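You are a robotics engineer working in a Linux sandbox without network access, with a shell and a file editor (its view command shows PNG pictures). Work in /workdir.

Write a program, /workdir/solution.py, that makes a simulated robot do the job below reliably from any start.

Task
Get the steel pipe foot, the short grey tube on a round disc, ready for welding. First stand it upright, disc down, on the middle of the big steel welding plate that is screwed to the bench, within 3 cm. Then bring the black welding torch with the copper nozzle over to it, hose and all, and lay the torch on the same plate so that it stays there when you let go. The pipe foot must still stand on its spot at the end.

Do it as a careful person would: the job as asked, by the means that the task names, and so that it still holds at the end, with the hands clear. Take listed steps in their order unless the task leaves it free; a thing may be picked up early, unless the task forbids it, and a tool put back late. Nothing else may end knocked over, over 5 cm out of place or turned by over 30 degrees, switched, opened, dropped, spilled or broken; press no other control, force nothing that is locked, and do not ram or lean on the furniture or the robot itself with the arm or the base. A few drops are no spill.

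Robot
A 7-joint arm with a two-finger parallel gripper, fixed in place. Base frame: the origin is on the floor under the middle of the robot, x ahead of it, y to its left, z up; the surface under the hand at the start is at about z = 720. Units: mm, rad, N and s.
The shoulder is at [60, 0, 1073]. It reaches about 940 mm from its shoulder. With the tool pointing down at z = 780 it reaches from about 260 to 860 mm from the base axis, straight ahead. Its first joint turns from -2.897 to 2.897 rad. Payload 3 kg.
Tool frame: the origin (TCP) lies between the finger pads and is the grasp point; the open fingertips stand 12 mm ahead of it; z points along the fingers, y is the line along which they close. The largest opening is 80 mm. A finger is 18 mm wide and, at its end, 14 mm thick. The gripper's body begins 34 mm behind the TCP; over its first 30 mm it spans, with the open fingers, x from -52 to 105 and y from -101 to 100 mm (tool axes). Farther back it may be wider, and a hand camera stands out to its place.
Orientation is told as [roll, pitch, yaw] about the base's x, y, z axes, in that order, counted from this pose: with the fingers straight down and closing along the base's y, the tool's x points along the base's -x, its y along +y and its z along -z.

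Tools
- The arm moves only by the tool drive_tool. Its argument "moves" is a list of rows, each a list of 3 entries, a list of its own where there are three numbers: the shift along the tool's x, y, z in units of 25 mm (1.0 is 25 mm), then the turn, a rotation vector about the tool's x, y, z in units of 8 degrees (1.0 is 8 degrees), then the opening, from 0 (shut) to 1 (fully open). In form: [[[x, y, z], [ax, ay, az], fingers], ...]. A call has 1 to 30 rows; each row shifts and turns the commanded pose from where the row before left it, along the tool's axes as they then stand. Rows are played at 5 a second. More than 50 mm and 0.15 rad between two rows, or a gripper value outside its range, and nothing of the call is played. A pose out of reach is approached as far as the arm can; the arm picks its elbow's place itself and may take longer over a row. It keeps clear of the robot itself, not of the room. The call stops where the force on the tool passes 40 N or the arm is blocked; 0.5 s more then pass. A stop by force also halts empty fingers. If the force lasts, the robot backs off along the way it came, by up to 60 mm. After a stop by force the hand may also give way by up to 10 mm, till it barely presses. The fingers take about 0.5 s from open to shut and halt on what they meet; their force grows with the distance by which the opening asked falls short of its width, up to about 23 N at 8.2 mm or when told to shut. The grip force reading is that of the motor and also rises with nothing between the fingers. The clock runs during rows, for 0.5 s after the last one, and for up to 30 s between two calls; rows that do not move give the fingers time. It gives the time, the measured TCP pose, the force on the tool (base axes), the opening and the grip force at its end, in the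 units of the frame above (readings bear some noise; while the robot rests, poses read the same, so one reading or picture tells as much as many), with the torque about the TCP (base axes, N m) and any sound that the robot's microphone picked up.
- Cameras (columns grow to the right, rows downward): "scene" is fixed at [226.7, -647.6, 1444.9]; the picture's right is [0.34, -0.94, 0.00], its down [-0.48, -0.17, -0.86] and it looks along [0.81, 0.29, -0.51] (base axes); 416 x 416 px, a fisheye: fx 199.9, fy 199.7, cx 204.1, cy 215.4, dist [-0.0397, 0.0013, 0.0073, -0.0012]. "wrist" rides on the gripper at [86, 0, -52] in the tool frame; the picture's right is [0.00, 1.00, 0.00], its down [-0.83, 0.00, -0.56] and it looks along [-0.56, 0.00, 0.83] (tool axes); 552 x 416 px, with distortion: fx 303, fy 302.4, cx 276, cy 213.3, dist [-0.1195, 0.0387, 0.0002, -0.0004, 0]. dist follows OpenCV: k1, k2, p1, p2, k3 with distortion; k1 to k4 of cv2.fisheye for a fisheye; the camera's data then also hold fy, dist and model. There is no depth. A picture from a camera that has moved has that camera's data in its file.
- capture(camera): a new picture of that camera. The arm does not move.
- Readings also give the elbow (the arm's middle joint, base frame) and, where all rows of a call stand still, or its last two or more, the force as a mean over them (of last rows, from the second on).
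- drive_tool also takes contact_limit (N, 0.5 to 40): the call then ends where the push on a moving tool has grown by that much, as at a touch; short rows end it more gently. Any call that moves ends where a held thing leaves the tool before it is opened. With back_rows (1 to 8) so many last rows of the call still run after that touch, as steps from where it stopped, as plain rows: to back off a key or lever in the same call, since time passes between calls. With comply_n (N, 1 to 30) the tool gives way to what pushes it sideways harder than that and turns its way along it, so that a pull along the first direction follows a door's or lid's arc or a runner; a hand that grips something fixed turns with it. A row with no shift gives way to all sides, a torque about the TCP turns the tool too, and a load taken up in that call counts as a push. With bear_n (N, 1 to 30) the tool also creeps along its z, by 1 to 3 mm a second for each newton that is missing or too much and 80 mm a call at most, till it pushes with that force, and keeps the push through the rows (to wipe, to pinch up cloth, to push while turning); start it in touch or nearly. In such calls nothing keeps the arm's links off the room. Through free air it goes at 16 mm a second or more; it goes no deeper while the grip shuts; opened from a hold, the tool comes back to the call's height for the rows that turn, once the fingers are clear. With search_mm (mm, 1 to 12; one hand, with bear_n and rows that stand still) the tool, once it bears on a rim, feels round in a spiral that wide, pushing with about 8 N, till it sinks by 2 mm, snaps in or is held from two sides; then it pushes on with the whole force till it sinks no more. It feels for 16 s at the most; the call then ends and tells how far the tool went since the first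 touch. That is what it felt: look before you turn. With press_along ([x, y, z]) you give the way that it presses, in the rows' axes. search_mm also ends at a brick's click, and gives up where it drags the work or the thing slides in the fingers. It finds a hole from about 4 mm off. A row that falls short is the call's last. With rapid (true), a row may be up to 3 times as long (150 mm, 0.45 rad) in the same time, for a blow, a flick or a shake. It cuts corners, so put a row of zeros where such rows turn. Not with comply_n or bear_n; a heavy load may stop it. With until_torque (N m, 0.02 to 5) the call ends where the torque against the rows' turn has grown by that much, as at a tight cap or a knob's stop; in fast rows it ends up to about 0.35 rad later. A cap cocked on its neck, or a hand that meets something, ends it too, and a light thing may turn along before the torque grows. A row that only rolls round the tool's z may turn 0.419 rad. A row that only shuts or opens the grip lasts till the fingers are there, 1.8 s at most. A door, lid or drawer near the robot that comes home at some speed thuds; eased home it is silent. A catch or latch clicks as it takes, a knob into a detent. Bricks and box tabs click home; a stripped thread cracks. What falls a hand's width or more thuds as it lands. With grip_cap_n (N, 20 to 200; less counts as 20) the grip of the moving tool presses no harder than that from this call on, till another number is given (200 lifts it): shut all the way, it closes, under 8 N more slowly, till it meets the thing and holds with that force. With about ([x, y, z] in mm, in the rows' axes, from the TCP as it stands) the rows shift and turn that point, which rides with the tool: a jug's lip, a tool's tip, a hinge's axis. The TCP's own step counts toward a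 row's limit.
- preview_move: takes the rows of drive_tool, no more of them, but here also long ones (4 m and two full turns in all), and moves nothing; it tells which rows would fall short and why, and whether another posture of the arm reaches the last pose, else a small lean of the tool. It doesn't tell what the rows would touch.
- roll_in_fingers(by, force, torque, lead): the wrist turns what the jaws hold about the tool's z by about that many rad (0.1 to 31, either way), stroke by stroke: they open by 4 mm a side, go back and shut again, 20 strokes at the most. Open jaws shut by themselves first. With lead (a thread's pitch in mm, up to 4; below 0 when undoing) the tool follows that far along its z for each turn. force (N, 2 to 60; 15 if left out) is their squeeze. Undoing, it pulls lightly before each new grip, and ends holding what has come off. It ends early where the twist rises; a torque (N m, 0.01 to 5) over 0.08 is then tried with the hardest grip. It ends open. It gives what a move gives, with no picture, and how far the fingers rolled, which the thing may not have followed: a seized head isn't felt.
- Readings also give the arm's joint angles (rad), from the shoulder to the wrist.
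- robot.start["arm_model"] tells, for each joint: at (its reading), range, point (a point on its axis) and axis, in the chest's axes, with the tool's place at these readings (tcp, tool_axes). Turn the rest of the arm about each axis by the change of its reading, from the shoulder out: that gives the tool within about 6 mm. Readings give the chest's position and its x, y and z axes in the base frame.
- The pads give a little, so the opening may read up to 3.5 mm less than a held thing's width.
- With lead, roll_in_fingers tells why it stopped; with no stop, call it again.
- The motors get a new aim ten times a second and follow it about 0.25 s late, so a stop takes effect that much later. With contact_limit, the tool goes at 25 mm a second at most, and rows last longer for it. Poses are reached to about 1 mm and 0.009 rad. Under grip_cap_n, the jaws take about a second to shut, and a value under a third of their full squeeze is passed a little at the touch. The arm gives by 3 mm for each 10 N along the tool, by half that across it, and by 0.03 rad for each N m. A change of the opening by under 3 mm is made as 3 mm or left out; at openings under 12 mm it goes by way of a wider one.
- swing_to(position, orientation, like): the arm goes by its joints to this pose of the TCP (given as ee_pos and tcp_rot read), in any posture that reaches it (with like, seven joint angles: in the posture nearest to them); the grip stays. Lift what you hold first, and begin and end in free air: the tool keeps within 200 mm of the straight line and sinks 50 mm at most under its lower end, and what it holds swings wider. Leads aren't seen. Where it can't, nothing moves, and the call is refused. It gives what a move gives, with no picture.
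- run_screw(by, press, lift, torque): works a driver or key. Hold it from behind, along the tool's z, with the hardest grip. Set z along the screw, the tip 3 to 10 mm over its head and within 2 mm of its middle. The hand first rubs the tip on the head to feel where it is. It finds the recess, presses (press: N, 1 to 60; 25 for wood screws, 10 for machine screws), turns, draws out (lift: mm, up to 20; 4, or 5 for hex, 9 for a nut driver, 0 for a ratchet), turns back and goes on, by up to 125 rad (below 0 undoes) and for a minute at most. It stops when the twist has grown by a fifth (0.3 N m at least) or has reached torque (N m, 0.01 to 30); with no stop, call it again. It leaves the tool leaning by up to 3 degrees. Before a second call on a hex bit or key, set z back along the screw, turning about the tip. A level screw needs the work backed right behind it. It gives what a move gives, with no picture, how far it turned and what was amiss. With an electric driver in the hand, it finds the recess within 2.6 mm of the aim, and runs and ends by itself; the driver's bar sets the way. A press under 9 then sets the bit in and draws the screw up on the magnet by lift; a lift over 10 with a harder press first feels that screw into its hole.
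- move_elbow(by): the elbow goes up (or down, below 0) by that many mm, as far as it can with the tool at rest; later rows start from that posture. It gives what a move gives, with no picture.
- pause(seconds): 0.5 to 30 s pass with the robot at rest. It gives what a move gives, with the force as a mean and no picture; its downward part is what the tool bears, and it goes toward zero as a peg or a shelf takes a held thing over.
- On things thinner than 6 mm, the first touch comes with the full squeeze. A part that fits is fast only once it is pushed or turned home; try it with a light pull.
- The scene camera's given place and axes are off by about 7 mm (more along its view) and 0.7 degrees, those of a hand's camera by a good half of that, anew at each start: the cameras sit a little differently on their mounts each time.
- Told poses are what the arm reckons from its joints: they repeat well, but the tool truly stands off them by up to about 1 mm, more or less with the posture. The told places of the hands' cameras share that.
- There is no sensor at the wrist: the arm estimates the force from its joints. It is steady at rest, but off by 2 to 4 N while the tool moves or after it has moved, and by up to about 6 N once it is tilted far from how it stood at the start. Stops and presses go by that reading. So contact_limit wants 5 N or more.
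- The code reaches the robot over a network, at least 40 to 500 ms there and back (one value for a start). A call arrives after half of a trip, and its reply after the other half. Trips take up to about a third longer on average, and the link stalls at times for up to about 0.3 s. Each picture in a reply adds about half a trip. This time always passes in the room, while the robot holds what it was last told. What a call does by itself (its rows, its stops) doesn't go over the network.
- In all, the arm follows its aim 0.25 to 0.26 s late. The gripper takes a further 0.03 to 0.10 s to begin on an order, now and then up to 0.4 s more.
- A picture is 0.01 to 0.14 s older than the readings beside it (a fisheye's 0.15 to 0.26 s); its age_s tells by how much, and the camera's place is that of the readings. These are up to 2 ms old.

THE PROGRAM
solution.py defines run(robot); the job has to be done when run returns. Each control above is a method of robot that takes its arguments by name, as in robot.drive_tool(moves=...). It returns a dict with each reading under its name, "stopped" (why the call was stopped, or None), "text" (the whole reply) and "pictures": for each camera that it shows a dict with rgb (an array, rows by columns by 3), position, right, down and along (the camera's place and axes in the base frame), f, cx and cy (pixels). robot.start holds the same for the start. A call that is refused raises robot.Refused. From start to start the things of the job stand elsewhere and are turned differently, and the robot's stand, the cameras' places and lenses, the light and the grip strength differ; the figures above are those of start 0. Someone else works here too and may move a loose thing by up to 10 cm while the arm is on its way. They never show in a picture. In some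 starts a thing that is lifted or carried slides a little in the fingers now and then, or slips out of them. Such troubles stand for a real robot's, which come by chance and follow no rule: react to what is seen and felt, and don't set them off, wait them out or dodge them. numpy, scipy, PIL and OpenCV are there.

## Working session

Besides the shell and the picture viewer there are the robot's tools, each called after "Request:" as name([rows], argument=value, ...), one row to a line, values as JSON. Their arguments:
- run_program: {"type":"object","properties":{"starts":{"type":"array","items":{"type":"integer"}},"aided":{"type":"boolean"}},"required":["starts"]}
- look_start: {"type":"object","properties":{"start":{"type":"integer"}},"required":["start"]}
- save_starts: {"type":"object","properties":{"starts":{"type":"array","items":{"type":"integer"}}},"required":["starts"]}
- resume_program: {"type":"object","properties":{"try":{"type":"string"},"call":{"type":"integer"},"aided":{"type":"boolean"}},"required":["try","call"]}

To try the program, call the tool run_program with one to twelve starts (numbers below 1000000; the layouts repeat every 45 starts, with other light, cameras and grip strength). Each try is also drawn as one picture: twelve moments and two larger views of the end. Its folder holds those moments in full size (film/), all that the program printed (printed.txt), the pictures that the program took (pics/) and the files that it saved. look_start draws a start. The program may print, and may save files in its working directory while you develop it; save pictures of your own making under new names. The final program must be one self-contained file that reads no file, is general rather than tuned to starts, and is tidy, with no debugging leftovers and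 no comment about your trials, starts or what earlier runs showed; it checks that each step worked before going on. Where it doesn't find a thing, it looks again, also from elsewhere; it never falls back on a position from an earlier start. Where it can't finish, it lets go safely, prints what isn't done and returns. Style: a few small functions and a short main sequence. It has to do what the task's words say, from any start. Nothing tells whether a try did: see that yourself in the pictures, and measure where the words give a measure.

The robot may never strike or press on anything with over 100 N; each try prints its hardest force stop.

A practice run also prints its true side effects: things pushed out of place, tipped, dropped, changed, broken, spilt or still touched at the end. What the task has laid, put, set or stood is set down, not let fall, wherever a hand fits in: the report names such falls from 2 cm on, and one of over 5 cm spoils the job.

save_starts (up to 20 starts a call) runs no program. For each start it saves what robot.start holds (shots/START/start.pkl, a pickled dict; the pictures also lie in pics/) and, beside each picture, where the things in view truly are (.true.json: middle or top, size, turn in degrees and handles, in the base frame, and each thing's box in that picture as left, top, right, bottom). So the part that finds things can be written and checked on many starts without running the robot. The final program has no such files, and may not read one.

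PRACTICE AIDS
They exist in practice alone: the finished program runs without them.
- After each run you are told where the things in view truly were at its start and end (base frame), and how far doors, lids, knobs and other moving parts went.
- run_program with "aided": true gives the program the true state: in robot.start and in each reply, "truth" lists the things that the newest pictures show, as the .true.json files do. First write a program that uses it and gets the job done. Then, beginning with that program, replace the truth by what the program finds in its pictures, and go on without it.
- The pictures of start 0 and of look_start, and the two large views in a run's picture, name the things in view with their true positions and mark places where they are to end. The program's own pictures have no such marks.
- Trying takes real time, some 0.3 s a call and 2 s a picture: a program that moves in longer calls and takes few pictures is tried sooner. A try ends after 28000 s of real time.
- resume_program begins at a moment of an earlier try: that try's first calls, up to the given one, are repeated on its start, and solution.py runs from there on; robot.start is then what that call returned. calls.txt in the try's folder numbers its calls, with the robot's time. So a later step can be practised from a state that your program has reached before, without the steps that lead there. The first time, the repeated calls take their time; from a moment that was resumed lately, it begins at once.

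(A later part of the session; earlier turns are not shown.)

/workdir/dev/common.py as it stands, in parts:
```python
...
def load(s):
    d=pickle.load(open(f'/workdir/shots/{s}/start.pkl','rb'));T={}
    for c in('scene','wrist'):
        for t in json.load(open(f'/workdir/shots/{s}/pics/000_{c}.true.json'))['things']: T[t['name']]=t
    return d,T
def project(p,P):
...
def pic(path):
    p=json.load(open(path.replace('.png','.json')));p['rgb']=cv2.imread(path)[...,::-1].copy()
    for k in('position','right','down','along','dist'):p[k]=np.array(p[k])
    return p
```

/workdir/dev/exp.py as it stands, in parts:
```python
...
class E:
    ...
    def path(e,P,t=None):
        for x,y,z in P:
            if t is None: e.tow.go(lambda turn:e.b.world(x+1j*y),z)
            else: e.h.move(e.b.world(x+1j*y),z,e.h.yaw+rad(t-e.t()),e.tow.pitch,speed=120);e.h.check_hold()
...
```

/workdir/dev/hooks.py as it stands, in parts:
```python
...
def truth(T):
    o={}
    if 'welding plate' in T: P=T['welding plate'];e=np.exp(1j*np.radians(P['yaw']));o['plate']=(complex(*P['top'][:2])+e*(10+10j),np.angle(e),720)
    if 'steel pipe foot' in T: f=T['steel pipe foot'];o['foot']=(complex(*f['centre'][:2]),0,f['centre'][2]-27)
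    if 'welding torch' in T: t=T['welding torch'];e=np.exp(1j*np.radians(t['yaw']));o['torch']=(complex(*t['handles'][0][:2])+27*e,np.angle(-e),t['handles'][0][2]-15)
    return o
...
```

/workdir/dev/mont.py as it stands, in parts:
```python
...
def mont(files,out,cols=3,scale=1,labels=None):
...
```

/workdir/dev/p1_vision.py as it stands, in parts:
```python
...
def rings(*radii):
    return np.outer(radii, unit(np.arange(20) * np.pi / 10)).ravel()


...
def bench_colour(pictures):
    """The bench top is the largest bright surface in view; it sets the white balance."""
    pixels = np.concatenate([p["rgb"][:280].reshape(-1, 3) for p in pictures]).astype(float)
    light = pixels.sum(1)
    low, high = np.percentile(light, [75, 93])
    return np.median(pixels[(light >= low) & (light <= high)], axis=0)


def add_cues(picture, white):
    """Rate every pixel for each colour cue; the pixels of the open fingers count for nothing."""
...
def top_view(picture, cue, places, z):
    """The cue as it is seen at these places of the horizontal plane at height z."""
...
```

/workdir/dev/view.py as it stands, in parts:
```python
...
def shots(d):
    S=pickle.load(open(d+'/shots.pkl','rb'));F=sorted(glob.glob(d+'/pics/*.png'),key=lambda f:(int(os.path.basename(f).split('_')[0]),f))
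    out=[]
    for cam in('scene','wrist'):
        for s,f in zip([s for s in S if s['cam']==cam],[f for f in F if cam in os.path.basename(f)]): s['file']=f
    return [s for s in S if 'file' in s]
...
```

```bash
cd /workdir/runs/044_start193 && ls . pics | head -70; cat ../../dev/mont.py
```

```text
.:
calls.txt
film
film.png
log.txt
pics
printed.txt
shots.pkl
solution.py

pics:
000_scene.json
000_scene.png
000_wrist.json
000_wrist.png
002_wrist.json
002_wrist.png
004_wrist.json
004_wrist.png
007_wrist.json
007_wrist.png
009_wrist.json
009_wrist.png
013_wrist.json
013_wrist.png
017_wrist.json
017_wrist.png
030_wrist.json
030_wrist.png
034_wrist.json
034_wrist.png
038_wrist.json
038_wrist.png
042_wrist.json
042_wrist.png
052_wrist.json
052_wrist.png
054_wrist.json
054_wrist.png
058_wrist.json
058_wrist.png
062_wrist.json
062_wrist.png
066_wrist.json
066_wrist.png
071_wrist.json
071_wrist.png
075_wrist.json
075_wrist.png
079_wrist.json
079_wrist.png
083_wrist.json
083_wrist.png
087_wrist.json
087_wrist.png
091_wrist.json
091_wrist.png
095_wrist.json
095_wrist.png
099_wrist.json
099_wrist.png
103_wrist.json
103_wrist.png
107_wrist.json
107_wrist.png
111_wrist.json
111_wrist.png
115_wrist.json
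115_wrist.png
119_wrist.json
import sys,cv2,numpy as np
def mont(files,out,cols=3,scale=1,labels=None):
    ims=[]
    for i,f in enumerate(files):
        im=cv2.imread(f) if isinstance(f,str) else f.copy()
        if scale!=1: im=cv2.resize(im,None,fx=scale,fy=scale,interpolation=cv2.INTER_AREA if scale<1 else cv2.INTER_CUBIC)
        cv2.putText(im,str(labels[i] if labels else i),(5,18),0,.6,(0,255,255),2); ims.append(im)
    h=max(i.shape[0] for i in ims);w=max(i.shape[1] for i in ims)
    rows=-(-len(ims)//cols);M=np.zeros((rows*h,cols*w,3),np.uint8)
    for i,im in enumerate(ims): M[i//cols*h:i//cols*h+im.shape[0],i%cols*w:i%cols*w+im.shape[1]]=im
    cv2.imwrite(out,M)
```

```bash
cd /workdir/dev && python3 -c "
from mont import mont
d='../runs/044_start193/pics/'
mont([d+n+'_wrist.png' for n in ('009','013','017','030','034','058')],'t.png',3,1,['009','013','017','030','034','058'])"; sed -n 15,32p ../runs/044_start193/calls.txt | cut -c1-400
```

```text
15 26.4 s drive_tool
16 28.1 s drive_tool
17 29.3 s drive_tool
18 32.8 s drive_tool
19 34.1 s drive_tool
20 35.5 s drive_tool
21 36.9 s drive_tool
22 38.3 s drive_tool
23 39.6 s drive_tool
24 39.7 s capture
25 40.9 s drive_tool
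26 45.5 s drive_tool
27 45.6 s capture
28 46.6 s drive_tool
29 47.9 s drive_tool
30 49.0 s drive_tool
31 49.1 s capture
32 50.4 s drive_tool
```

View /workdir/dev/t.png

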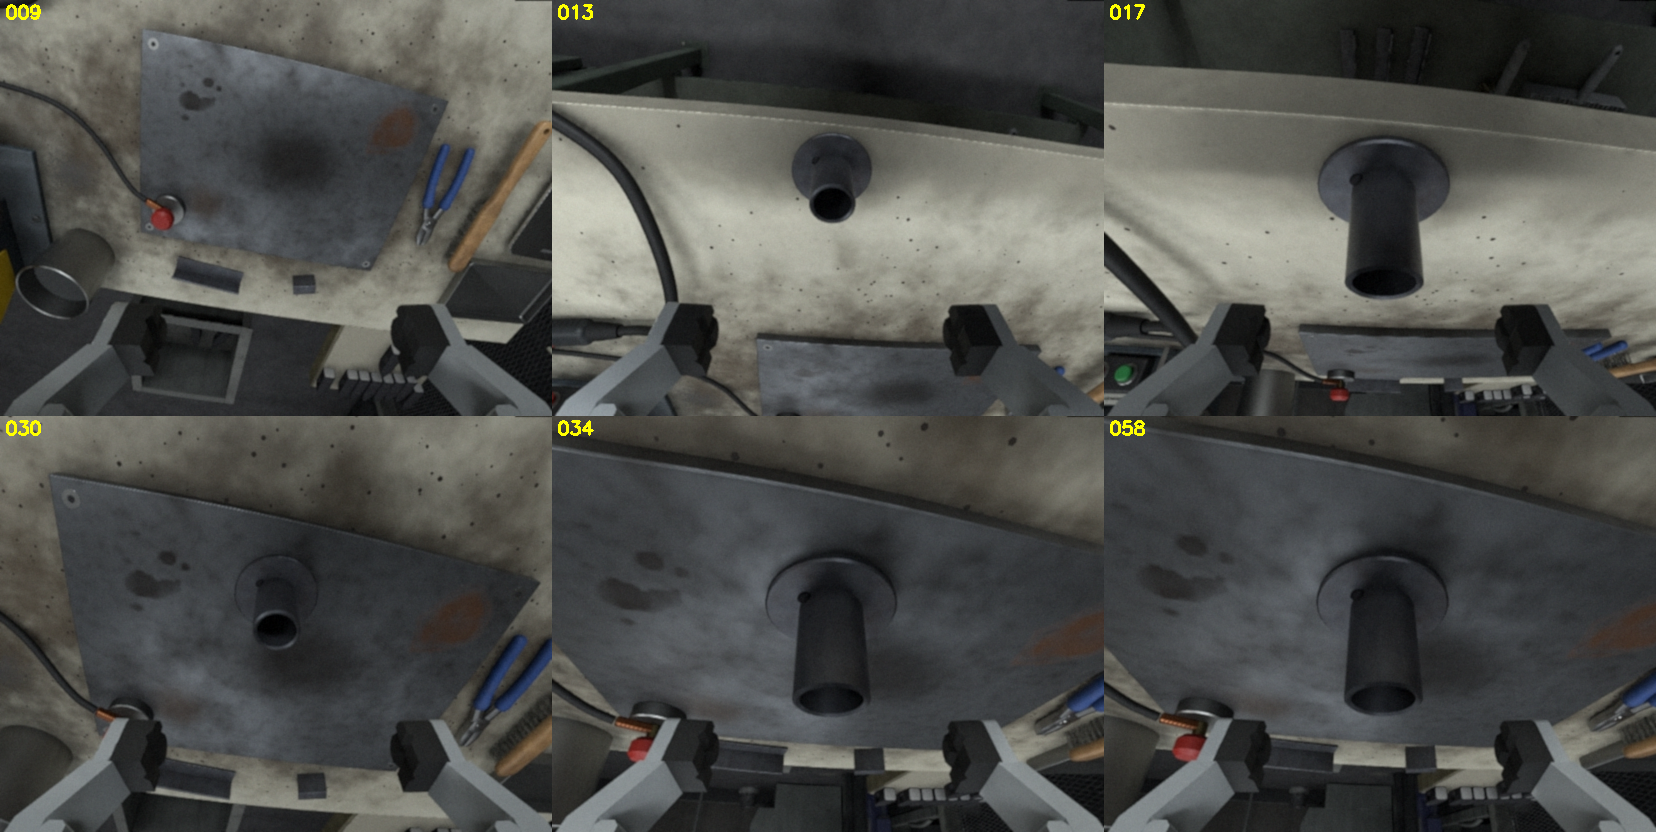

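```bash
cd /workdir/dev && grep -n "passed its limit" ../runs/044_start193/log.txt ../runs/0*_start180/log.txt ../runs/0*_start173/log.txt | cut -c1-600; cat hooks.py; cat lg; cat res; cat view.py
```

```text
../runs/044_start193/log.txt:17:33s  drive_tool [469, 621, 801] [0, -18, 56] F [0.6, -0.3, -1.3] M [-0.07, 0.09, 0.09] g 33.9 q 1.1,0.9,-0.1,1.6,0.1,0.4,-0.1  el 1219 stopped in row 15: the force on the tool passed its limit at 40 N (the  | T [768, 272, 735] 146.0 0 F [469, 618, 759] 0
../runs/044_start180/log.txt:18:31s  drive_tool [469, 517, 801] [0, -18, 51] F [0.2, -2.1, 0.1] M [0.24, -0.01, 0.15] g 14.0 q 0.9,0.7,-0.0,2.0,0.0,0.2,0.0  el 1271 stopped in row 10: the force on the tool passed its limit at 40 N (the  | T [739, 183, 735] 145.0 0 F [463, 506, 759] 0
../runs/039_start173/log.txt:32:62s  drive_tool [704, 358, 762] [-12, 0, 122] F [-0.1, -2.3, -0.6] M [0.22, -0.24, -0.05] g 80.1 q 0.5,0.9,-0.0,1.5,0.1,0.5,-1.7  el 1195 stopped in row 16: the force on the tool passed its limit at 40 N (the  | T [737, 345, 736] 119.0 5 F [507, 703, 759] 0
import numpy as np, json
from spy import Spy
S={}
def truth(T):
    o={}
    if 'welding plate' in T: P=T['welding plate'];e=np.exp(1j*np.radians(P['yaw']));o['plate']=(complex(*P['top'][:2])+e*(10+10j),np.angle(e),720)
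    if 'steel pipe foot' in T: f=T['steel pipe foot'];o['foot']=(complex(*f['centre'][:2]),0,f['centre'][2]-27)
    if 'welding torch' in T: t=T['welding torch'];e=np.exp(1j*np.radians(t['yaw']));o['torch']=(complex(*t['handles'][0][:2])+27*e,np.angle(-e),t['handles'][0][2]-15)
    return o
def fmt(x):
    if isinstance(x,(complex,np.complexfloating)): return f"({x.real:.0f},{x.imag:.0f})"
    if isinstance(x,(float,np.floating)): return f"{x:.2f}" if abs(x)<1 else f"{x:.1f}" if abs(x)<50 else f"{x:.0f}"
    if hasattr(x,'score'): return f"s{x.score:.2f}"
    return str(x)
def state():
    T=S['r'].T;tr=truth(T)
    if len(tr)<3: return ''
    O,b,_=tr['plate'];L=lambda p:(p-O)/np.exp(1j*b);at,turn,z=tr['torch'];t=T['welding torch']
    return f"[grip {fmt(L(at))} z{z:.0f} t{(t['yaw']-np.degrees(b)+180)%360-180:.0f} tilt{t['tilt']} centre {fmt(L(complex(*t['centre'][:2])))} foot {fmt(L(tr['foot'][0]))} tilt{T['steel pipe foot']['tilt']}]"
def log(*a,quiet=False):
    r=S['r'];out=[fmt(x) for x in a];tr=truth(r.T)
    name=a[1] if a[0]=='glance' else a[0]
    if name in tr and hasattr(a[-1],'score'):
        at,turn,z=tr[name];f=a[-1];d=(f.at-at)/np.exp(1j*turn);k=2 if name=='plate' else 1
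        out.append(f"err{fmt(d)}"+('' if name=='foot' else f"{np.degrees(np.angle(np.exp(1j*k*(f.turn-turn)))/k):.0f}"))
    if a[0] in('margin','laid','slipped'): out.append(state())
    r.say('DETAIL' if quiet else 'RESULT',*out)
    if a[0]=='step' and S.get('film'):
        S['k']=S.get('k',-1)+1
        if S['k']%S['film']==0:
            r.tag=f"{S['k']} {out[1]}{out[2]}";r.capture(camera='scene');r.tag=''
def rag_place(p,O,b):
    import cv2
    X,Y=np.meshgrid(np.arange(560,1120,3.),np.arange(-440,-100,3.));P=O+np.exp(1j*b)*(X+1j*Y)
    from p1_vision import top_view
    rgb=cv2.GaussianBlur(p['rgb'].astype(np.float32),(0,0),1.2);V=np.stack([top_view({**p,'c':rgb[...,k].copy()},'c',P,724) for k in range(3)],-1)+4
    ch=np.log(V[...,2]/V[...,0]);L=V.sum(-1);ok=L>.55*np.percentile(L,70)
    m=(ch>np.median(ch[ok])+.045)&ok
    m=cv2.morphologyEx(m.astype(np.uint8),cv2.MORPH_OPEN,np.ones((4,4)));m=cv2.morphologyEx(m,cv2.MORPH_CLOSE,np.ones((9,9)))
    n,lab,st,c=cv2.connectedComponentsWithStats(m)
    if n<2: return 'none'
    k=1+st[1:,4].argmax();pts=np.stack([X[lab==k],Y[lab==k]],-1).astype(np.float32);c,wh,a=cv2.minAreaRect(pts)
    return f"({pts[:,0].mean()-862:.0f},{pts[:,1].mean()+302:.0f}) {wh[0]:.0f}x{wh[1]:.0f} a{(a+45)%90-45:.0f}"
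def wrap_run(run,G):
    def go(robot):
        import os,types,variant
        S['r']=r=Spy(robot);variant.apply(G,int(os.getcwd().split('start')[-1]));run(r);r.say('RESULT END',state())
        if G.get('RAG',True):
            try:
                h=G['Hand'](types.SimpleNamespace(start=r.pause(seconds=2),drive_tool=r.drive_tool,swing_to=r.swing_to,Refused=r.Refused));O,b,_=truth(r.T)['plate'];at=O+np.exp(1j*b)*(720-200j)
                h.move_z(1050);h.hover(at,750,np.radians(32),G['bearing'](at));r.tag='rag';p=r.capture(camera='wrist')['pictures']['wrist']
                r.say('RESULT rag',rag_place(p,O,b))
            except Exception as e: r.say('RESULT hook',repr(e))
    return go
#!/bin/bash
d=$(ls -d /workdir/runs/*_start$1 | sort -V | tail -1); sed -n "${2:-1},${3:-\$}p" $d/log.txt | sed 's/drive_tool//;s/, /,/g;s/\.0 / /g;s/stopped in //;s/the force on the tool//;s/changed by as much as was.*|/felt |/'
#!/bin/bash
for s in "$@"; do d=$(ls -d /workdir/runs/*_start$s | sort -V | tail -1); echo -n "== $s: "; grep RESULT $d/log.txt | grep -v "${SKIP:-glance\|RESULT plate\|RESULT clamp\|RESULT cover 0.[01]\|laid refused}" | sed 's/RESULT //;s/  */ /g;s/glance //;s/ tilt0//g;s/ z73[23]//' | sed 's/ foot (-\?1\?[0-9],-\?1\?[0-9])//;s/^margin -[0-9][0-9][0-9] \(.*\) centre.*/\1]/;s/^\(margin [0-9.]*\) .*/\1/;s/^\(laid (.*\) \[.*/\1/;s/ [0-9]*x[0-9]* a/ a/' | uniq | head -${N:-20} | tr '\n' ';'; echo -n " el$(grep -o ' el [0-9]*' $d/log.txt | cut -c5- | sort -n | head -1)"; echo; done
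import sys,glob,pickle
from common import *
def rundir(s,back=1): return sorted(glob.glob(f'/workdir/runs/*_start{s}'),key=lambda d:int(os.path.basename(d).split('_')[0]))[-back]
def shots(d):
    S=pickle.load(open(d+'/shots.pkl','rb'));F=sorted(glob.glob(d+'/pics/*.png'),key=lambda f:(int(os.path.basename(f).split('_')[0]),f))
    out=[]
    for cam in('scene','wrist'):
        for s,f in zip([s for s in S if s['cam']==cam],[f for f in F if cam in os.path.basename(f)]): s['file']=f
    return [s for s in S if 'file' in s]
def scenes(d,size=270):
    S=shots(d);P=[s['truth']['welding plate'] for s in S if 'welding plate' in s['truth']][0];a=np.radians(P['yaw']);ims=[]
    pts=np.array([[P['top'][0]+x*np.cos(a)-y*np.sin(a),P['top'][1]+x*np.sin(a)+y*np.cos(a),z] for x in(-150,400,1050) for y in(-480,60) for z in(700,950)])
    for s in S[2:]:
        if s['cam']!='scene': continue
        p=pic(s['file']);u=project(p,pts);u=np.clip(u[u[:,0]>-90],0,415);lo,hi=u.min(0),u.max(0);c=(lo+hi)/2;h=max(hi-lo)/2
        M=np.array([[size/2/h,0,size/2-c[0]*size/2/h],[0,size/2/h,size/2-c[1]*size/2/h]])
        ims.append(cv2.warpAffine(np.clip(p['rgb'][...,::-1]*1.3,0,255).astype(np.uint8),M,(size,size),flags=cv2.INTER_CUBIC))
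    return ims
if __name__=='__main__':
    mode=sys.argv[1];ims=[];L=[]
    if mode=='s':
        for s in sys.argv[2:]:
            I=scenes(rundir(s),330);I=I[:10]+[I[0]*0]*(-len(I[:10])%5);ims+=I;L+=[f'{s}.{i}' for i in range(len(I))]
        mont(ims,'/workdir/dev/t.png',5,1,L)
    else:
        tags=mode.split(',')
        for s in sys.argv[2:]:
            for x in shots(rundir(s)):
                if x['tag'] in tags: ims.append(x['file']);L.append(f"{s} {x['tag']}")
        mont(ims,'/workdir/dev/t.png',4,.7,L)
```

```bash
cd /workdir/dev && cat common.py | head -40; grep -h "glance foot" ../runs/0[3-4]*/log.txt | grep "foot 0 " | awk '{print $5}' | sort | uniq -c | head -30; echo; grep -h "glance foot s" ../runs/0[3-4]*/log.txt | awk '{print $4}' | sort | uniq -c | head -30
```

```text
import pickle,json,os,numpy as np,cv2
from mont import mont
def load(s):
    d=pickle.load(open(f'/workdir/shots/{s}/start.pkl','rb'));T={}
    for c in('scene','wrist'):
        for t in json.load(open(f'/workdir/shots/{s}/pics/000_{c}.true.json'))['things']: T[t['name']]=t
    return d,T
def project(p,P):
    R=np.array([p['right'],p['down'],p['along']]);q=(P-np.array(p['position']))@R.T
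    z=np.maximum(q[...,2],1e-6);x=q[...,0]/z;y=q[...,1]/z;k=p['dist']
    if p['model']=='fisheye':
        r=np.hypot(q[...,0],q[...,1])+1e-9;t=np.arctan2(r,q[...,2]);td=t*(1+k[0]*t**2+k[1]*t**4+k[2]*t**6+k[3]*t**8)
        x=q[...,0]/r*td;y=q[...,1]/r*td;ok=t<1.15
    else:
        r2=x*x+y*y;g=1+k[0]*r2+k[1]*r2**2+k[4]*r2**3;ok=(q[...,2]>0)&(r2<2)
        x,y=x*g+2*k[2]*x*y+k[3]*(r2+2*x*x),y*g+k[2]*(r2+2*y*y)+2*k[3]*x*y
    uv=np.stack([p['f']*x+p['cx'],p['fy']*y+p['cy']],-1);uv[~ok]=-99
    return uv
def ortho(p,plate,z,xr=(-400,1100),yr=(-500,300),res=2):
    a=np.radians(plate['yaw']);X,Y=np.meshgrid(np.arange(xr[0],xr[1],res),np.arange(yr[1],yr[0],-res))
    P=np.stack([plate['top'][0]+X*np.cos(a)-Y*np.sin(a),plate['top'][1]+X*np.sin(a)+Y*np.cos(a),0*X+z],-1)
    uv=project(p,P).astype(np.float32)
    return cv2.remap(np.ascontiguousarray(p['rgb'][...,::-1]),uv[...,0],uv[...,1],cv2.INTER_LINEAR)
def pic(path):
    p=json.load(open(path.replace('.png','.json')));p['rgb']=cv2.imread(path)[...,::-1].copy()
    for k in('position','right','down','along','dist'):p[k]=np.array(p[k])
    return p
      1 s1.13
      1 s1.24
      1 s1.30
      1 s1.32
      1 s1.37
      1 s1.44
      1 s1.45
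      1 s1.50
      1 s1.51
      5 s1.52
      3 s1.53
      1 s1.55
      1 s1.61
      1 s1.67
      1 s1.69
      1 s1.79
      1 s1.80
      1 s1.81
      1 s1.83
      1 s1.93
      1 s1.96
      1 s2.01
      2 s2.03
      1 s2.04
      1 s2.07
      1 s2.09
      2 s2.11
      1 s2.12
      1 s2.18
      1 s2.19

      1 s1.27
      2 s1.29
      1 s1.30
      2 s1.36
      1 s1.39
      1 s1.40
      1 s1.41
      1 s1.42
      1 s1.43
      3 s1.44
      1 s1.45
      1 s1.46
      2 s1.47
      2 s1.49
      1 s1.50
      1 s1.53
      2 s1.54
      1 s1.58
      1 s1.62
      1 s1.63
      1 s1.64
      3 s1.65
      1 s1.66
      2 s1.68
      1 s1.69
      2 s1.71
      1 s1.77
      1 s1.78
      3 s1.81
      1 s1.83
```

```bash
cd /workdir/dev && grep -H "glance foot" ../runs/0[2-4]*/log.txt | sed 's/..\/runs\///;s/\/log.txt:RESULT glance foot//' | awk '{s=$(NF-1); sub("s","",s); if (s+0<1.9) print s, $1, (NF==4?"pre":"far"), $NF}' | sort -n | awk '{printf "%s; ", $0} END{print ""}' | fold -w 4000
```

```text
1.13 042_start27 pre err(-12,44); 1.15 026_start41 far err(-1,105); 1.15 026_start42 far err(-25,-44); 1.18 021_start16 far err(26,97); 1.19 026_start4 far err(-23,103); 1.23 021_start91 far err(92,33); 1.24 042_start152 pre err(-45,86); 1.27 039_start30 far err(104,-19); 1.29 030_start11 far err(-57,229); 1.29 040_start1 far err(-98,-1); 1.30 031_start23 far err(-84,-35); 1.30 044_start180 pre err(-14,-32); 1.32 041_start127 pre err(-29,-34); 1.36 030_start12 far err(493,-44); 1.36 034_start40 far err(-77,-54); 1.37 044_start187 pre err(62,15); 1.39 031_start11 far err(137,-108); 1.40 036_start30 far err(-57,-67); 1.41 031_start11 far err(466,-141); 1.42 031_start11 far err(31,-571); 1.43 030_start12 far err(522,-63); 1.44 031_start11 far err(-170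,207); 1.44 031_start11 far err(146,-76); 1.44 034_start33 far err(44,-3); 1.44 041_start33 pre err(-79,34); 1.45 027_start42 far err(166,-560); 1.45 027_start42 far err(298,53); 1.45 030_start12 far err(236,-374); 1.45 044_start185 pre err(-57,23); 1.46 024_start21 far err(-45,-14); 1.46 030_start12 far err(250,-387); 1.47 027_start42 far err(366,-7); 1.47 030_start11 far err(138,363); 1.47 036_start127 far err(48,59); 1.48 027_start42 far err(324,-74); 1.48 027_start42 far err(362,-182); 1.49 030_start22 far err(43,-96); 1.49 031_start11 far err(423,-67); 1.50 027_start42 far err(356,-177); 1.50 027_start42 far err(359,-197); 1.50 031_start12 far err(-16,-36); 1.50 044_start193 pre err(1,2); 1.51 022_start42 far err(12,-11); 1.51 022_start42 far err(12,-11); 1.51 022_start42 far err(13,-11); 1.51 027_start42 far err(356,-197); 1.51 044_start193 pre err(1,2); 1.52 022_start42 far err(12,-11); 1.52 022_start42 far err(12,-11); 1.52 022_start42 far err(12,-11); 1.52 022_start42 far err(12,-11); 1.52 022_start42 far err(13,-11); 1.52 027_start42 far err(217,-59); 1.52 027_start42 far err(351,-231); 1.52 044_start193 pre err(1,1); 1.52 044_start193 pre err(1,1); 1.52 044_start193 pre err(1,2); 1.52 044_start193 pre err(1,2); 1.52 044_start193 pre err(1,2); 1.53 022_start42 far err(12,-11); 1.53 022_start42 far err(12,-11); 1.53 027_start42 far err(218,-58); 1.53 027_start42 far err(358,-177); 1.53 027_start42 far err(391,-192); 1.53 031_start11 far err(-402,423); 1.53 044_start193 pre err(1,1); 1.53 044_start193 pre err(1,1); 1.53 044_start193 pre err(1,2); 1.54 022_start42 far err(12,-11); 1.54 022_start42 far err(13,-11); 1.54 030_start11 far err(195,-402); 1.54 030_start11 far err(6,12); 1.55 044_start193 pre err(1,2); 1.56 027_start42 far err(218,-242); 1.56 027_start42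 far err(391,-375); 1.56 027_start42 far err(411,-126); 1.56 027_start42 far err(412,-129); 1.57 027_start42 far err(402,-194); 1.58 027_start42 far err(223,-93); 1.58 027_start42 far err(245,-366); 1.58 027_start42 far err(362,-182); 1.58 031_start11 far err(65,-568); 1.59 027_start42 far err(223,-95); 1.61 027_start42 far err(245,-493); 1.61 042_start21 pre err(-24,-39); 1.62 027_start42 far err(331,-192); 1.62 031_start11 far err(-356,359); 1.63 027_start42 far err(278,-417); 1.63 030_start11 far err(683,77); 1.64 027_start42 far err(222,-104); 1.64 027_start42 far err(350,-433); 1.64 027_start42 far err(411,-138); 1.64 030_start11 far err(500,211); 1.65 030_start11 far err(500,211); 1.65 030_start11 far err(634,40); 1.65 034_start39 far err(-2,0); 1.66 027_start42 far err(353,-433); 1.66 027_start42 far err(414,-451); 1.66 044_start180 far err(-1,-4); 1.67 043_start8 pre err(6,6); 1.68 030_start11 far err(499,209); 1.68 030_start11 far err(500,211); 1.69 027_start42 far err(225,-114); 1.69 030_start11 far err(498,211); 1.69 044_start180 pre err(-1,-5); 1.70 027_start42 far err(409,-142); 1.71 030_start42 far err(-7,-2); 1.71 033_start17 far err(-7,0); 1.73 027_start42 far err(459,-453); 1.74 027_start42 far err(236,-247); 1.77 027_start42 far err(150,-397); 1.77 027_start42 far err(456,-452); 1.77 036_start137 far err(-15,-10); 1.78 044_start193 far err(-0,-0); 1.79 025_start42 far err(-4,-17); 1.79 042_start42 pr
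e err(-8,-4); 1.80 027_start42 far err(143,-395); 1.80 027_start42 far err(191,-417); 1.80 042_start42 pre err(-7,-4); 1.81 030_start11 far err(411,294); 1.81 030_start11 far err(496,205); 1.81 030_start11 far err(499,201); 1.81 042_start42 pre err(-7,-4); 1.82 027_start42 far err(466,-450); 1.83 034_start33 far err(0,-3); 1.83 043_start11 pre err(6,-4); 1.86 030_start11 far err(408,294); 1.87 027_start42 far err(202,-394); 1.87 030_start11 far err(468,229); 1.87 030_start42 far err(-6,-3); 1.87 031_start11 far err(-51,31); 1.88 022_start42 far err(-5,-0); 1.88 026_start42 far err(-7,-3); 1.89 027_start42 far err(466,-451); 
```

```bash
cd /workdir/dev && cat spy.py; cat > footdata.py <<'E'
import glob,pickle,os,numpy as np
from view import *
from hooks import truth
import p1_vision as V
out=[]
for d in sorted(glob.glob('/workdir/runs/0[2-9]*_start*')):
    if not os.path.exists(d+'/shots.pkl'): continue
    try: S=[s for s in shots(d) if s['cam']=='wrist']
    except Exception as e: continue
    if len(S)<6: continue
    P=[pic(s['file']) for s in S]
    sv=[p for p in P[1:5] if p['position'][2]>1200][:3]
    if len(sv)<3: continue
    white=V.bench_colour(sv)
    for s,p in zip(S,P):
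        tr=truth(s['truth'])
        if 'foot' not in tr or 'plate' not in tr: continue
        z=p['position'][2]
        if z>1130 or s['tag']=='rag': continue
        out.append(dict(file=s['file'],white=white,foot=tr['foot'],plate=tr['plate'],tilt=s['truth']['steel pipe foot']['tilt'],z=z,pos=p['position'],along=p['along']))
pickle.dump(out,open('footdata.pkl','wb'));print(len(out))
E
time python3 footdata.py
```

```text
"""Development-only wrapper: logs every call and truth into the run folder."""
import json, os, numpy as np, pickle
class Spy:
    def __init__(s, robot):
        s._r=robot; s.start=robot.start; s.Refused=robot.Refused; s.T={}; s.n=0; s.log=open('log.txt','w'); s.tag=''; s.k=0
        s.shots=[]; s.last=None; s._note('start',{},robot.start)
    def say(s,*a): print(*a,file=s.log,flush=True)
    def _note(s,name,kw,r):
        for t in r.get('truth') or []: s.T[t['name']]=t
        for c,p in (r.get('pictures') or {}).items():
            s.shots.append(dict(tag=s.tag,cam=c,truth=dict(s.T),seen=[t['name'] for t in r.get('truth') or []],meta={k:v for k,v in p.items() if k!='rgb'},last=getattr(s,'last',None)))
            pickle.dump(s.shots,open('shots.pkl','wb'))
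        if 'ee_pos' in r:
            s.last={k:r.get(k) for k in('ee_pos','tcp_rot','finger_gap')}
            t=s.T.get('welding torch',{});f=s.T.get('steel pipe foot',{})
            s.say(f"{r['clock']:.0f}s",s.tag,name,np.round(r['ee_pos']).astype(int).tolist(),np.round(np.degrees(r['tcp_rot'])).astype(int).tolist(),'F',r['ft_force'],'M',r['torque'],'g',r['finger_gap'],'q',','.join(f"{q:.1f}" for q in r['joint angles']),'SHORT'*('out of reach' in r['text']),'el',round(r['elbow'][2]),(r['stopped'] or '')[:70],r.get('heard',''),
                  *(['| T',np.round(t['handles'][0]).astype(int).tolist(),t['yaw'],t['tilt'],'F',np.round(f.get('centre',0)).astype(int).tolist(),f.get('tilt')] if t else []))
    def __getattr__(s,name):
        f=getattr(s._r,name)
        def g(**kw):
            r=f(**kw); s._note(name,kw,r); return r
        return g
1565
real	0m27.407s
user	0m21.704s
sys	0m0.930s
```

```bash
cd /workdir/dev && cat > footeval.py <<'E'
import pickle,numpy as np,cv2,sys
from common import *
import p1_vision as V
D=pickle.load(open('footdata.pkl','rb'))
def extra(p,white):
    shade=-np.log(cv2.GaussianBlur(p['rgb'].astype(np.float32),(0,0),0.8)/white+0.04).mean(-1).astype(np.float32)
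    gx,gy=cv2.Sobel(shade,cv2.CV_32F,1,0)/8,cv2.Sobel(shade,cv2.CV_32F,0,1)/8
    rows,cols=np.indices(shade.shape);clear=((rows<285)|(abs(cols-p['cx'])<95)).astype(np.float32)
    g=np.hypot(gx,gy)
    return dict(edge=np.clip((g-.01)/.04,0,1)*clear,edge2=np.clip((g-.015)/.08,0,1)*clear)
RAD=[0,5,8,11,13,15.5,17.5,20,24,28,31,33,35,37,39,42,46]
FE=[(c,z,r) for c in('shade','edge','edge2','grey') for z in (4,55) for r in RAD[1:] if (z==4 and r>=15) or (z==55 and r<=24)]
def feats(p,level,near,span,step):
    half=int(span/step);rim=int(50/step)+1;ax=step*np.arange(-half-rim,half+rim+1);pl=near+ax[:,None]+1j*ax;views={};F=[]
    for c,z,r in FE:
        if (c,z) not in views: views[c,z]=V.top_view(p,c,pl,level+z)
        K=np.zeros((2*rim+1,)*2,np.float32)
        for cell in np.round(V.rings(r)/step)+rim+1j*rim: K[int(cell.real),int(cell.imag)]+=.05
        F.append(cv2.filter2D(views[c,z],-1,K)[rim:-rim,rim:-rim])
    return np.array(F),pl[rim:-rim,rim:-rim]
if __name__=='__main__':
    rng=np.random.default_rng(0);out=[]
    for d in D:
        p=pic(d['file']);at,_,zb=d['foot'];O,b,_=d['plate'];loc=(at-O)/np.exp(1j*b);on=abs(loc.real)<200 and abs(loc.imag)<150
        aim=p['position']+p['along']*(p['position'][2]-735)/-p['along'][2];aim=complex(*aim[:2])
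        kind='far' if 945<d['z']<965 and abs(p['along'][2]+.9)<.02 else 'pre' if d['z']<900 and abs(aim-at)<150 else 'other'
        if kind=='other' and rng.random()>.4: continue
        p=V.add_cues(p,d['white']);p.update(extra(p,d['white']))
        lev=732 if on else 720;pos=None
        u=project(p,np.array([at.real,at.imag,760.]))
        if kind!='other' and d['tilt']<3 and abs(zb-lev)<3 and 60<u[0]<490 and 50<u[1]<300:
            F,pl=feats(p,lev,at,4,1);pos=F.reshape(len(FE),-1).T
        la=(aim-O)/np.exp(1j*b);lev2=732 if abs(la.real)<200 and abs(la.imag)<150 else 720
        F,pl=feats(p,lev2,aim if kind!='pre' else at,190 if kind!='pre' else 110,2)
        keep=(abs(pl-at)>(22 if d['tilt']<3 else 0)).ravel();F=F.reshape(len(FE),-1).T[keep];pl=pl.ravel()[keep]
        ix=lambda c,z,*r:[FE.index((c,z,x)) for x in r]
        old=.7*F[:,ix('grey',4,15.5,24,31)].mean(1)+.7*(1-F[:,ix('grey',4,39,46)].mean(1))+F[:,ix('shade',55,5,11)].mean(1)-F[:,ix('shade',55,15.5,20)].mean(1)
        e1=F[:,ix('edge',4,35)].mean(1)-F[:,ix('edge',4,28,42)].mean(1);e2=F[:,ix('edge2',55,13,17.5)].mean(1)-F[:,ix('edge2',55,5,24)].mean(1)
        sel=np.unique(np.concatenate([np.argsort(-s)[:60] for s in(old,old+e1,old+e2,old+e1+e2,old+2*e1+2*e2,e1+e2,old+3*e1)]))
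        out.append(dict(file=d['file'],kind=kind,on=on,pos=pos,neg=F[sel],negat=pl[sel]-at,tilt=d['tilt']))
    pickle.dump(out,open('footfe.pkl','wb'));print(len(out))
E
time python3 footeval.py; python3 - <<'E'
import pickle,numpy as np,sys
sys.path.insert(0,'/workdir/dev')
import os; os.chdir('/workdir/dev')
from footeval import FE
O=pickle.load(open('footfe.pkl','rb'))
for kind in('far','pre'):
  for on in(True,False):
    P=np.array([o['pos'][40] for o in O if o['pos'] is not None and o['kind']==kind and o['on']==on]);print(kind,on,len(P))
    for c in('shade','edge','edge2'):
      for z in(4,55): print('  ',c,z,' '.join(f"{r}:{P[:,i].mean():.2f}" for i,(cc,zz,r) in enumerate(FE) if cc==c and zz==z))
E
```

```text
749
far True 0
real	3m22.973s
user	3m16.191s
sys	0m1.943s
Traceback (most recent call last):
  File "<stdin>", line 10, in <module>
  File "<stdin>", line 10, in <genexpr>
IndexError: too many indices for array: array is 1-dimensional, but 2 were indexed
```

```bash
cd /workdir/dev && python3 - <<'E'
import pickle,numpy as np,collections
D=pickle.load(open('footdata.pkl','rb'))
print(collections.Counter((int(d['z']//10*10),round(d['along'][2],1)) for d in D).most_common(20))
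O=pickle.load(open('footfe.pkl','rb'));print(collections.Counter((o['kind'],o['on'],o['pos'] is not None) for o in O))
E
```

```text
[((950, np.float64(-0.8)), 482), ((1040, np.float64(-1.0)), 473), ((820, np.float64(-0.6)), 97), ((830, np.float64(-0.6)), 77), ((830, np.float64(-0.7)), 50), ((830, np.float64(-0.8)), 46), ((840, np.float64(-0.8)), 45), ((840, np.float64(-0.6)), 31), ((840, np.float64(-0.7)), 26), ((1050, np.float64(-0.8)), 21), ((1020, np.float64(-0.8)), 20), ((1040, np.float64(-0.8)), 19), ((850, np.float64(-0.9)), 17), ((1060, np.float64(-0.8)), 16), ((850, np.float64(-0.8)), 14), ((1100, np.float64(-0.8)), 11), ((1080, np.float64(-0.8)), 11), ((1030, np.float64(-0.8)), 11), ((840, np.float64(-0.9)), 10), ((1000, np.float64(-0.8)), 9)]
Counter({('other', np.True_, False): 384, ('pre', np.False_, True): 168, ('other', np.False_, False): 152, ('pre', np.True_, True): 31, ('pre', np.False_, False): 6, ('pre', np.True_, False): 4, ('far', np.True_, False): 4})
```

```bash
cd /workdir/dev && sed -i "s/abs(p\['along'\]\[2\]+.9)<.02/abs(p['along'][2]+.83)<.03/" footeval.py && time python3 footeval.py; cat > fe1.py <<'E'
import pickle,numpy as np,sys
from footeval import FE
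O=pickle.load(open('footfe.pkl','rb'))
for kind in('far','pre'):
  for on in(True,False):
    P=np.array([o['pos'][40] for o in O if o['pos'] is not None and o['kind']==kind and o['on']==on]);print(kind,on,len(P))
    for c in('shade','edge','edge2'):
      for z in(4,55): print('  ',c,z,' '.join(f"{r}:{P[:,i].mean():.2f}" for i,(cc,zz,r) in enumerate(FE) if cc==c and zz==z))
E
python3 fe1.py
```

```text
1022
far True 245
   shade 4 15.5:1.34 17.5:1.32 20:1.33 24:1.34 28:1.34 31:1.37 33:1.41 35:1.46 37:1.43 39:1.39 42:1.30 46:1.20
   shade 55 5:2.50 8:2.32 11:2.03 13:1.61 15.5:1.23 17.5:1.09 20:0.99 24:0.95
   edge 4 15.5:0.63 17.5:0.63 20:0.60 24:0.46 28:0.46 31:0.58 33:0.67 35:0.65 37:0.60 39:0.52 42:0.43 46:0.36
   edge 55 5:0.87 8:0.85 11:0.87 13:0.89 15.5:0.78 17.5:0.66 20:0.45 24:0.33
   edge2 4 15.5:0.42 17.5:0.42 20:0.40 24:0.29 28:0.30 31:0.41 33:0.48 35:0.44 37:0.39 39:0.31 42:0.25 46:0.19
   edge2 55 5:0.69 8:0.65 11:0.70 13:0.76 15.5:0.63 17.5:0.49 20:0.29 24:0.17
far False 221
   shade 4 15.5:1.29 17.5:1.33 20:1.36 24:1.35 28:1.28 31:1.19 33:1.06 35:0.90 37:0.76 39:0.65 42:0.55 46:0.44
   shade 55 5:2.41 8:2.24 11:1.97 13:1.50 15.5:1.01 17.5:0.79 20:0.63 24:0.55
   edge 4 15.5:0.63 17.5:0.65 20:0.59 24:0.48 28:0.47 31:0.58 33:0.68 35:0.67 37:0.55 39:0.45 42:0.32 46:0.23
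   edge 55 5:0.84 8:0.84 11:0.87 13:0.88 15.5:0.77 17.5:0.64 20:0.44 24:0.30
   edge2 4 15.5:0.39 17.5:0.40 20:0.36 24:0.29 28:0.30 31:0.42 33:0.53 35:0.51 37:0.39 39:0.30 42:0.20 46:0.14
   edge2 55 5:0.64 8:0.64 11:0.72 13:0.77 15.5:0.64 17.5:0.51 20:0.30 24:0.16
pre True 31
   shade 4 15.5:1.45 17.5:1.34 20:1.22 24:1.12 28:1.07 31:1.07 33:1.12 35:1.12 37:1.05 39:1.01 42:0.96 46:0.91
   shade 55 5:1.66 8:1.77 11:1.84 13:1.63 15.5:1.18 17.5:1.08 20:0.98 24:0.88
   edge 4 15.5:0.47 17.5:0.49 20:0.40 24:0.26 28:0.37 31:0.44 33:0.52 35:0.46 37:0.38 39:0.28 42:0.19 46:0.21
   edge 55 5:0.54 8:0.73 11:0.83 13:0.79 15.5:0.75 17.5:0.56 20:0.41 24:0.35
   edge2 4 15.5:0.26 17.5:0.31 20:0.21 24:0.11 28:0.23 31:0.29 33:0.35 35:0.28 37:0.23 39:0.13 42:0.10 46:0.10
   edge2 55 5:0.26 8:0.46 11:0.65 13:0.62 15.5:0.61 17.5:0.42 20:0.27 24:0.22
pre False 168
   shade 4 15.5:1.27 17.5:1.22 20:1.14 24:1.03 28:0.95 31:0.89 33:0.83 35:0.71 37:0.62 39:0.55 42:0.48 46:0.44
   shade 55 5:1.60 8:1.61 11:1.53 13:1.28 15.5:0.96 17.5:0.77 20:0.60 24:0.50
   edge 4 15.5:0.46 17.5:0.46 20:0.39 24:0.29 28:0.31 31:0.40 33:0.49 35:0.47 37:0.38 39:0.30 42:0.19 46:0.14
   edge 55 5:0.49 8:0.57 11:0.66 13:0.70 15.5:0.65 17.5:0.56 20:0.43 24:0.33
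   edge2 4 15.5:0.25 17.5:0.25 20:0.21 24:0.14 28:0.17 31:0.27 33:0.35 35:0.33 37:0.24 39:0.18 42:0.10 46:0.07
   edge2 55 5:0.28 8:0.37 11:0.49 13:0.56 15.5:0.51 17.5:0.43 20:0.30 24:0.19
real	5m18.020s
user	5m8.874s
sys	0m3.159s
```

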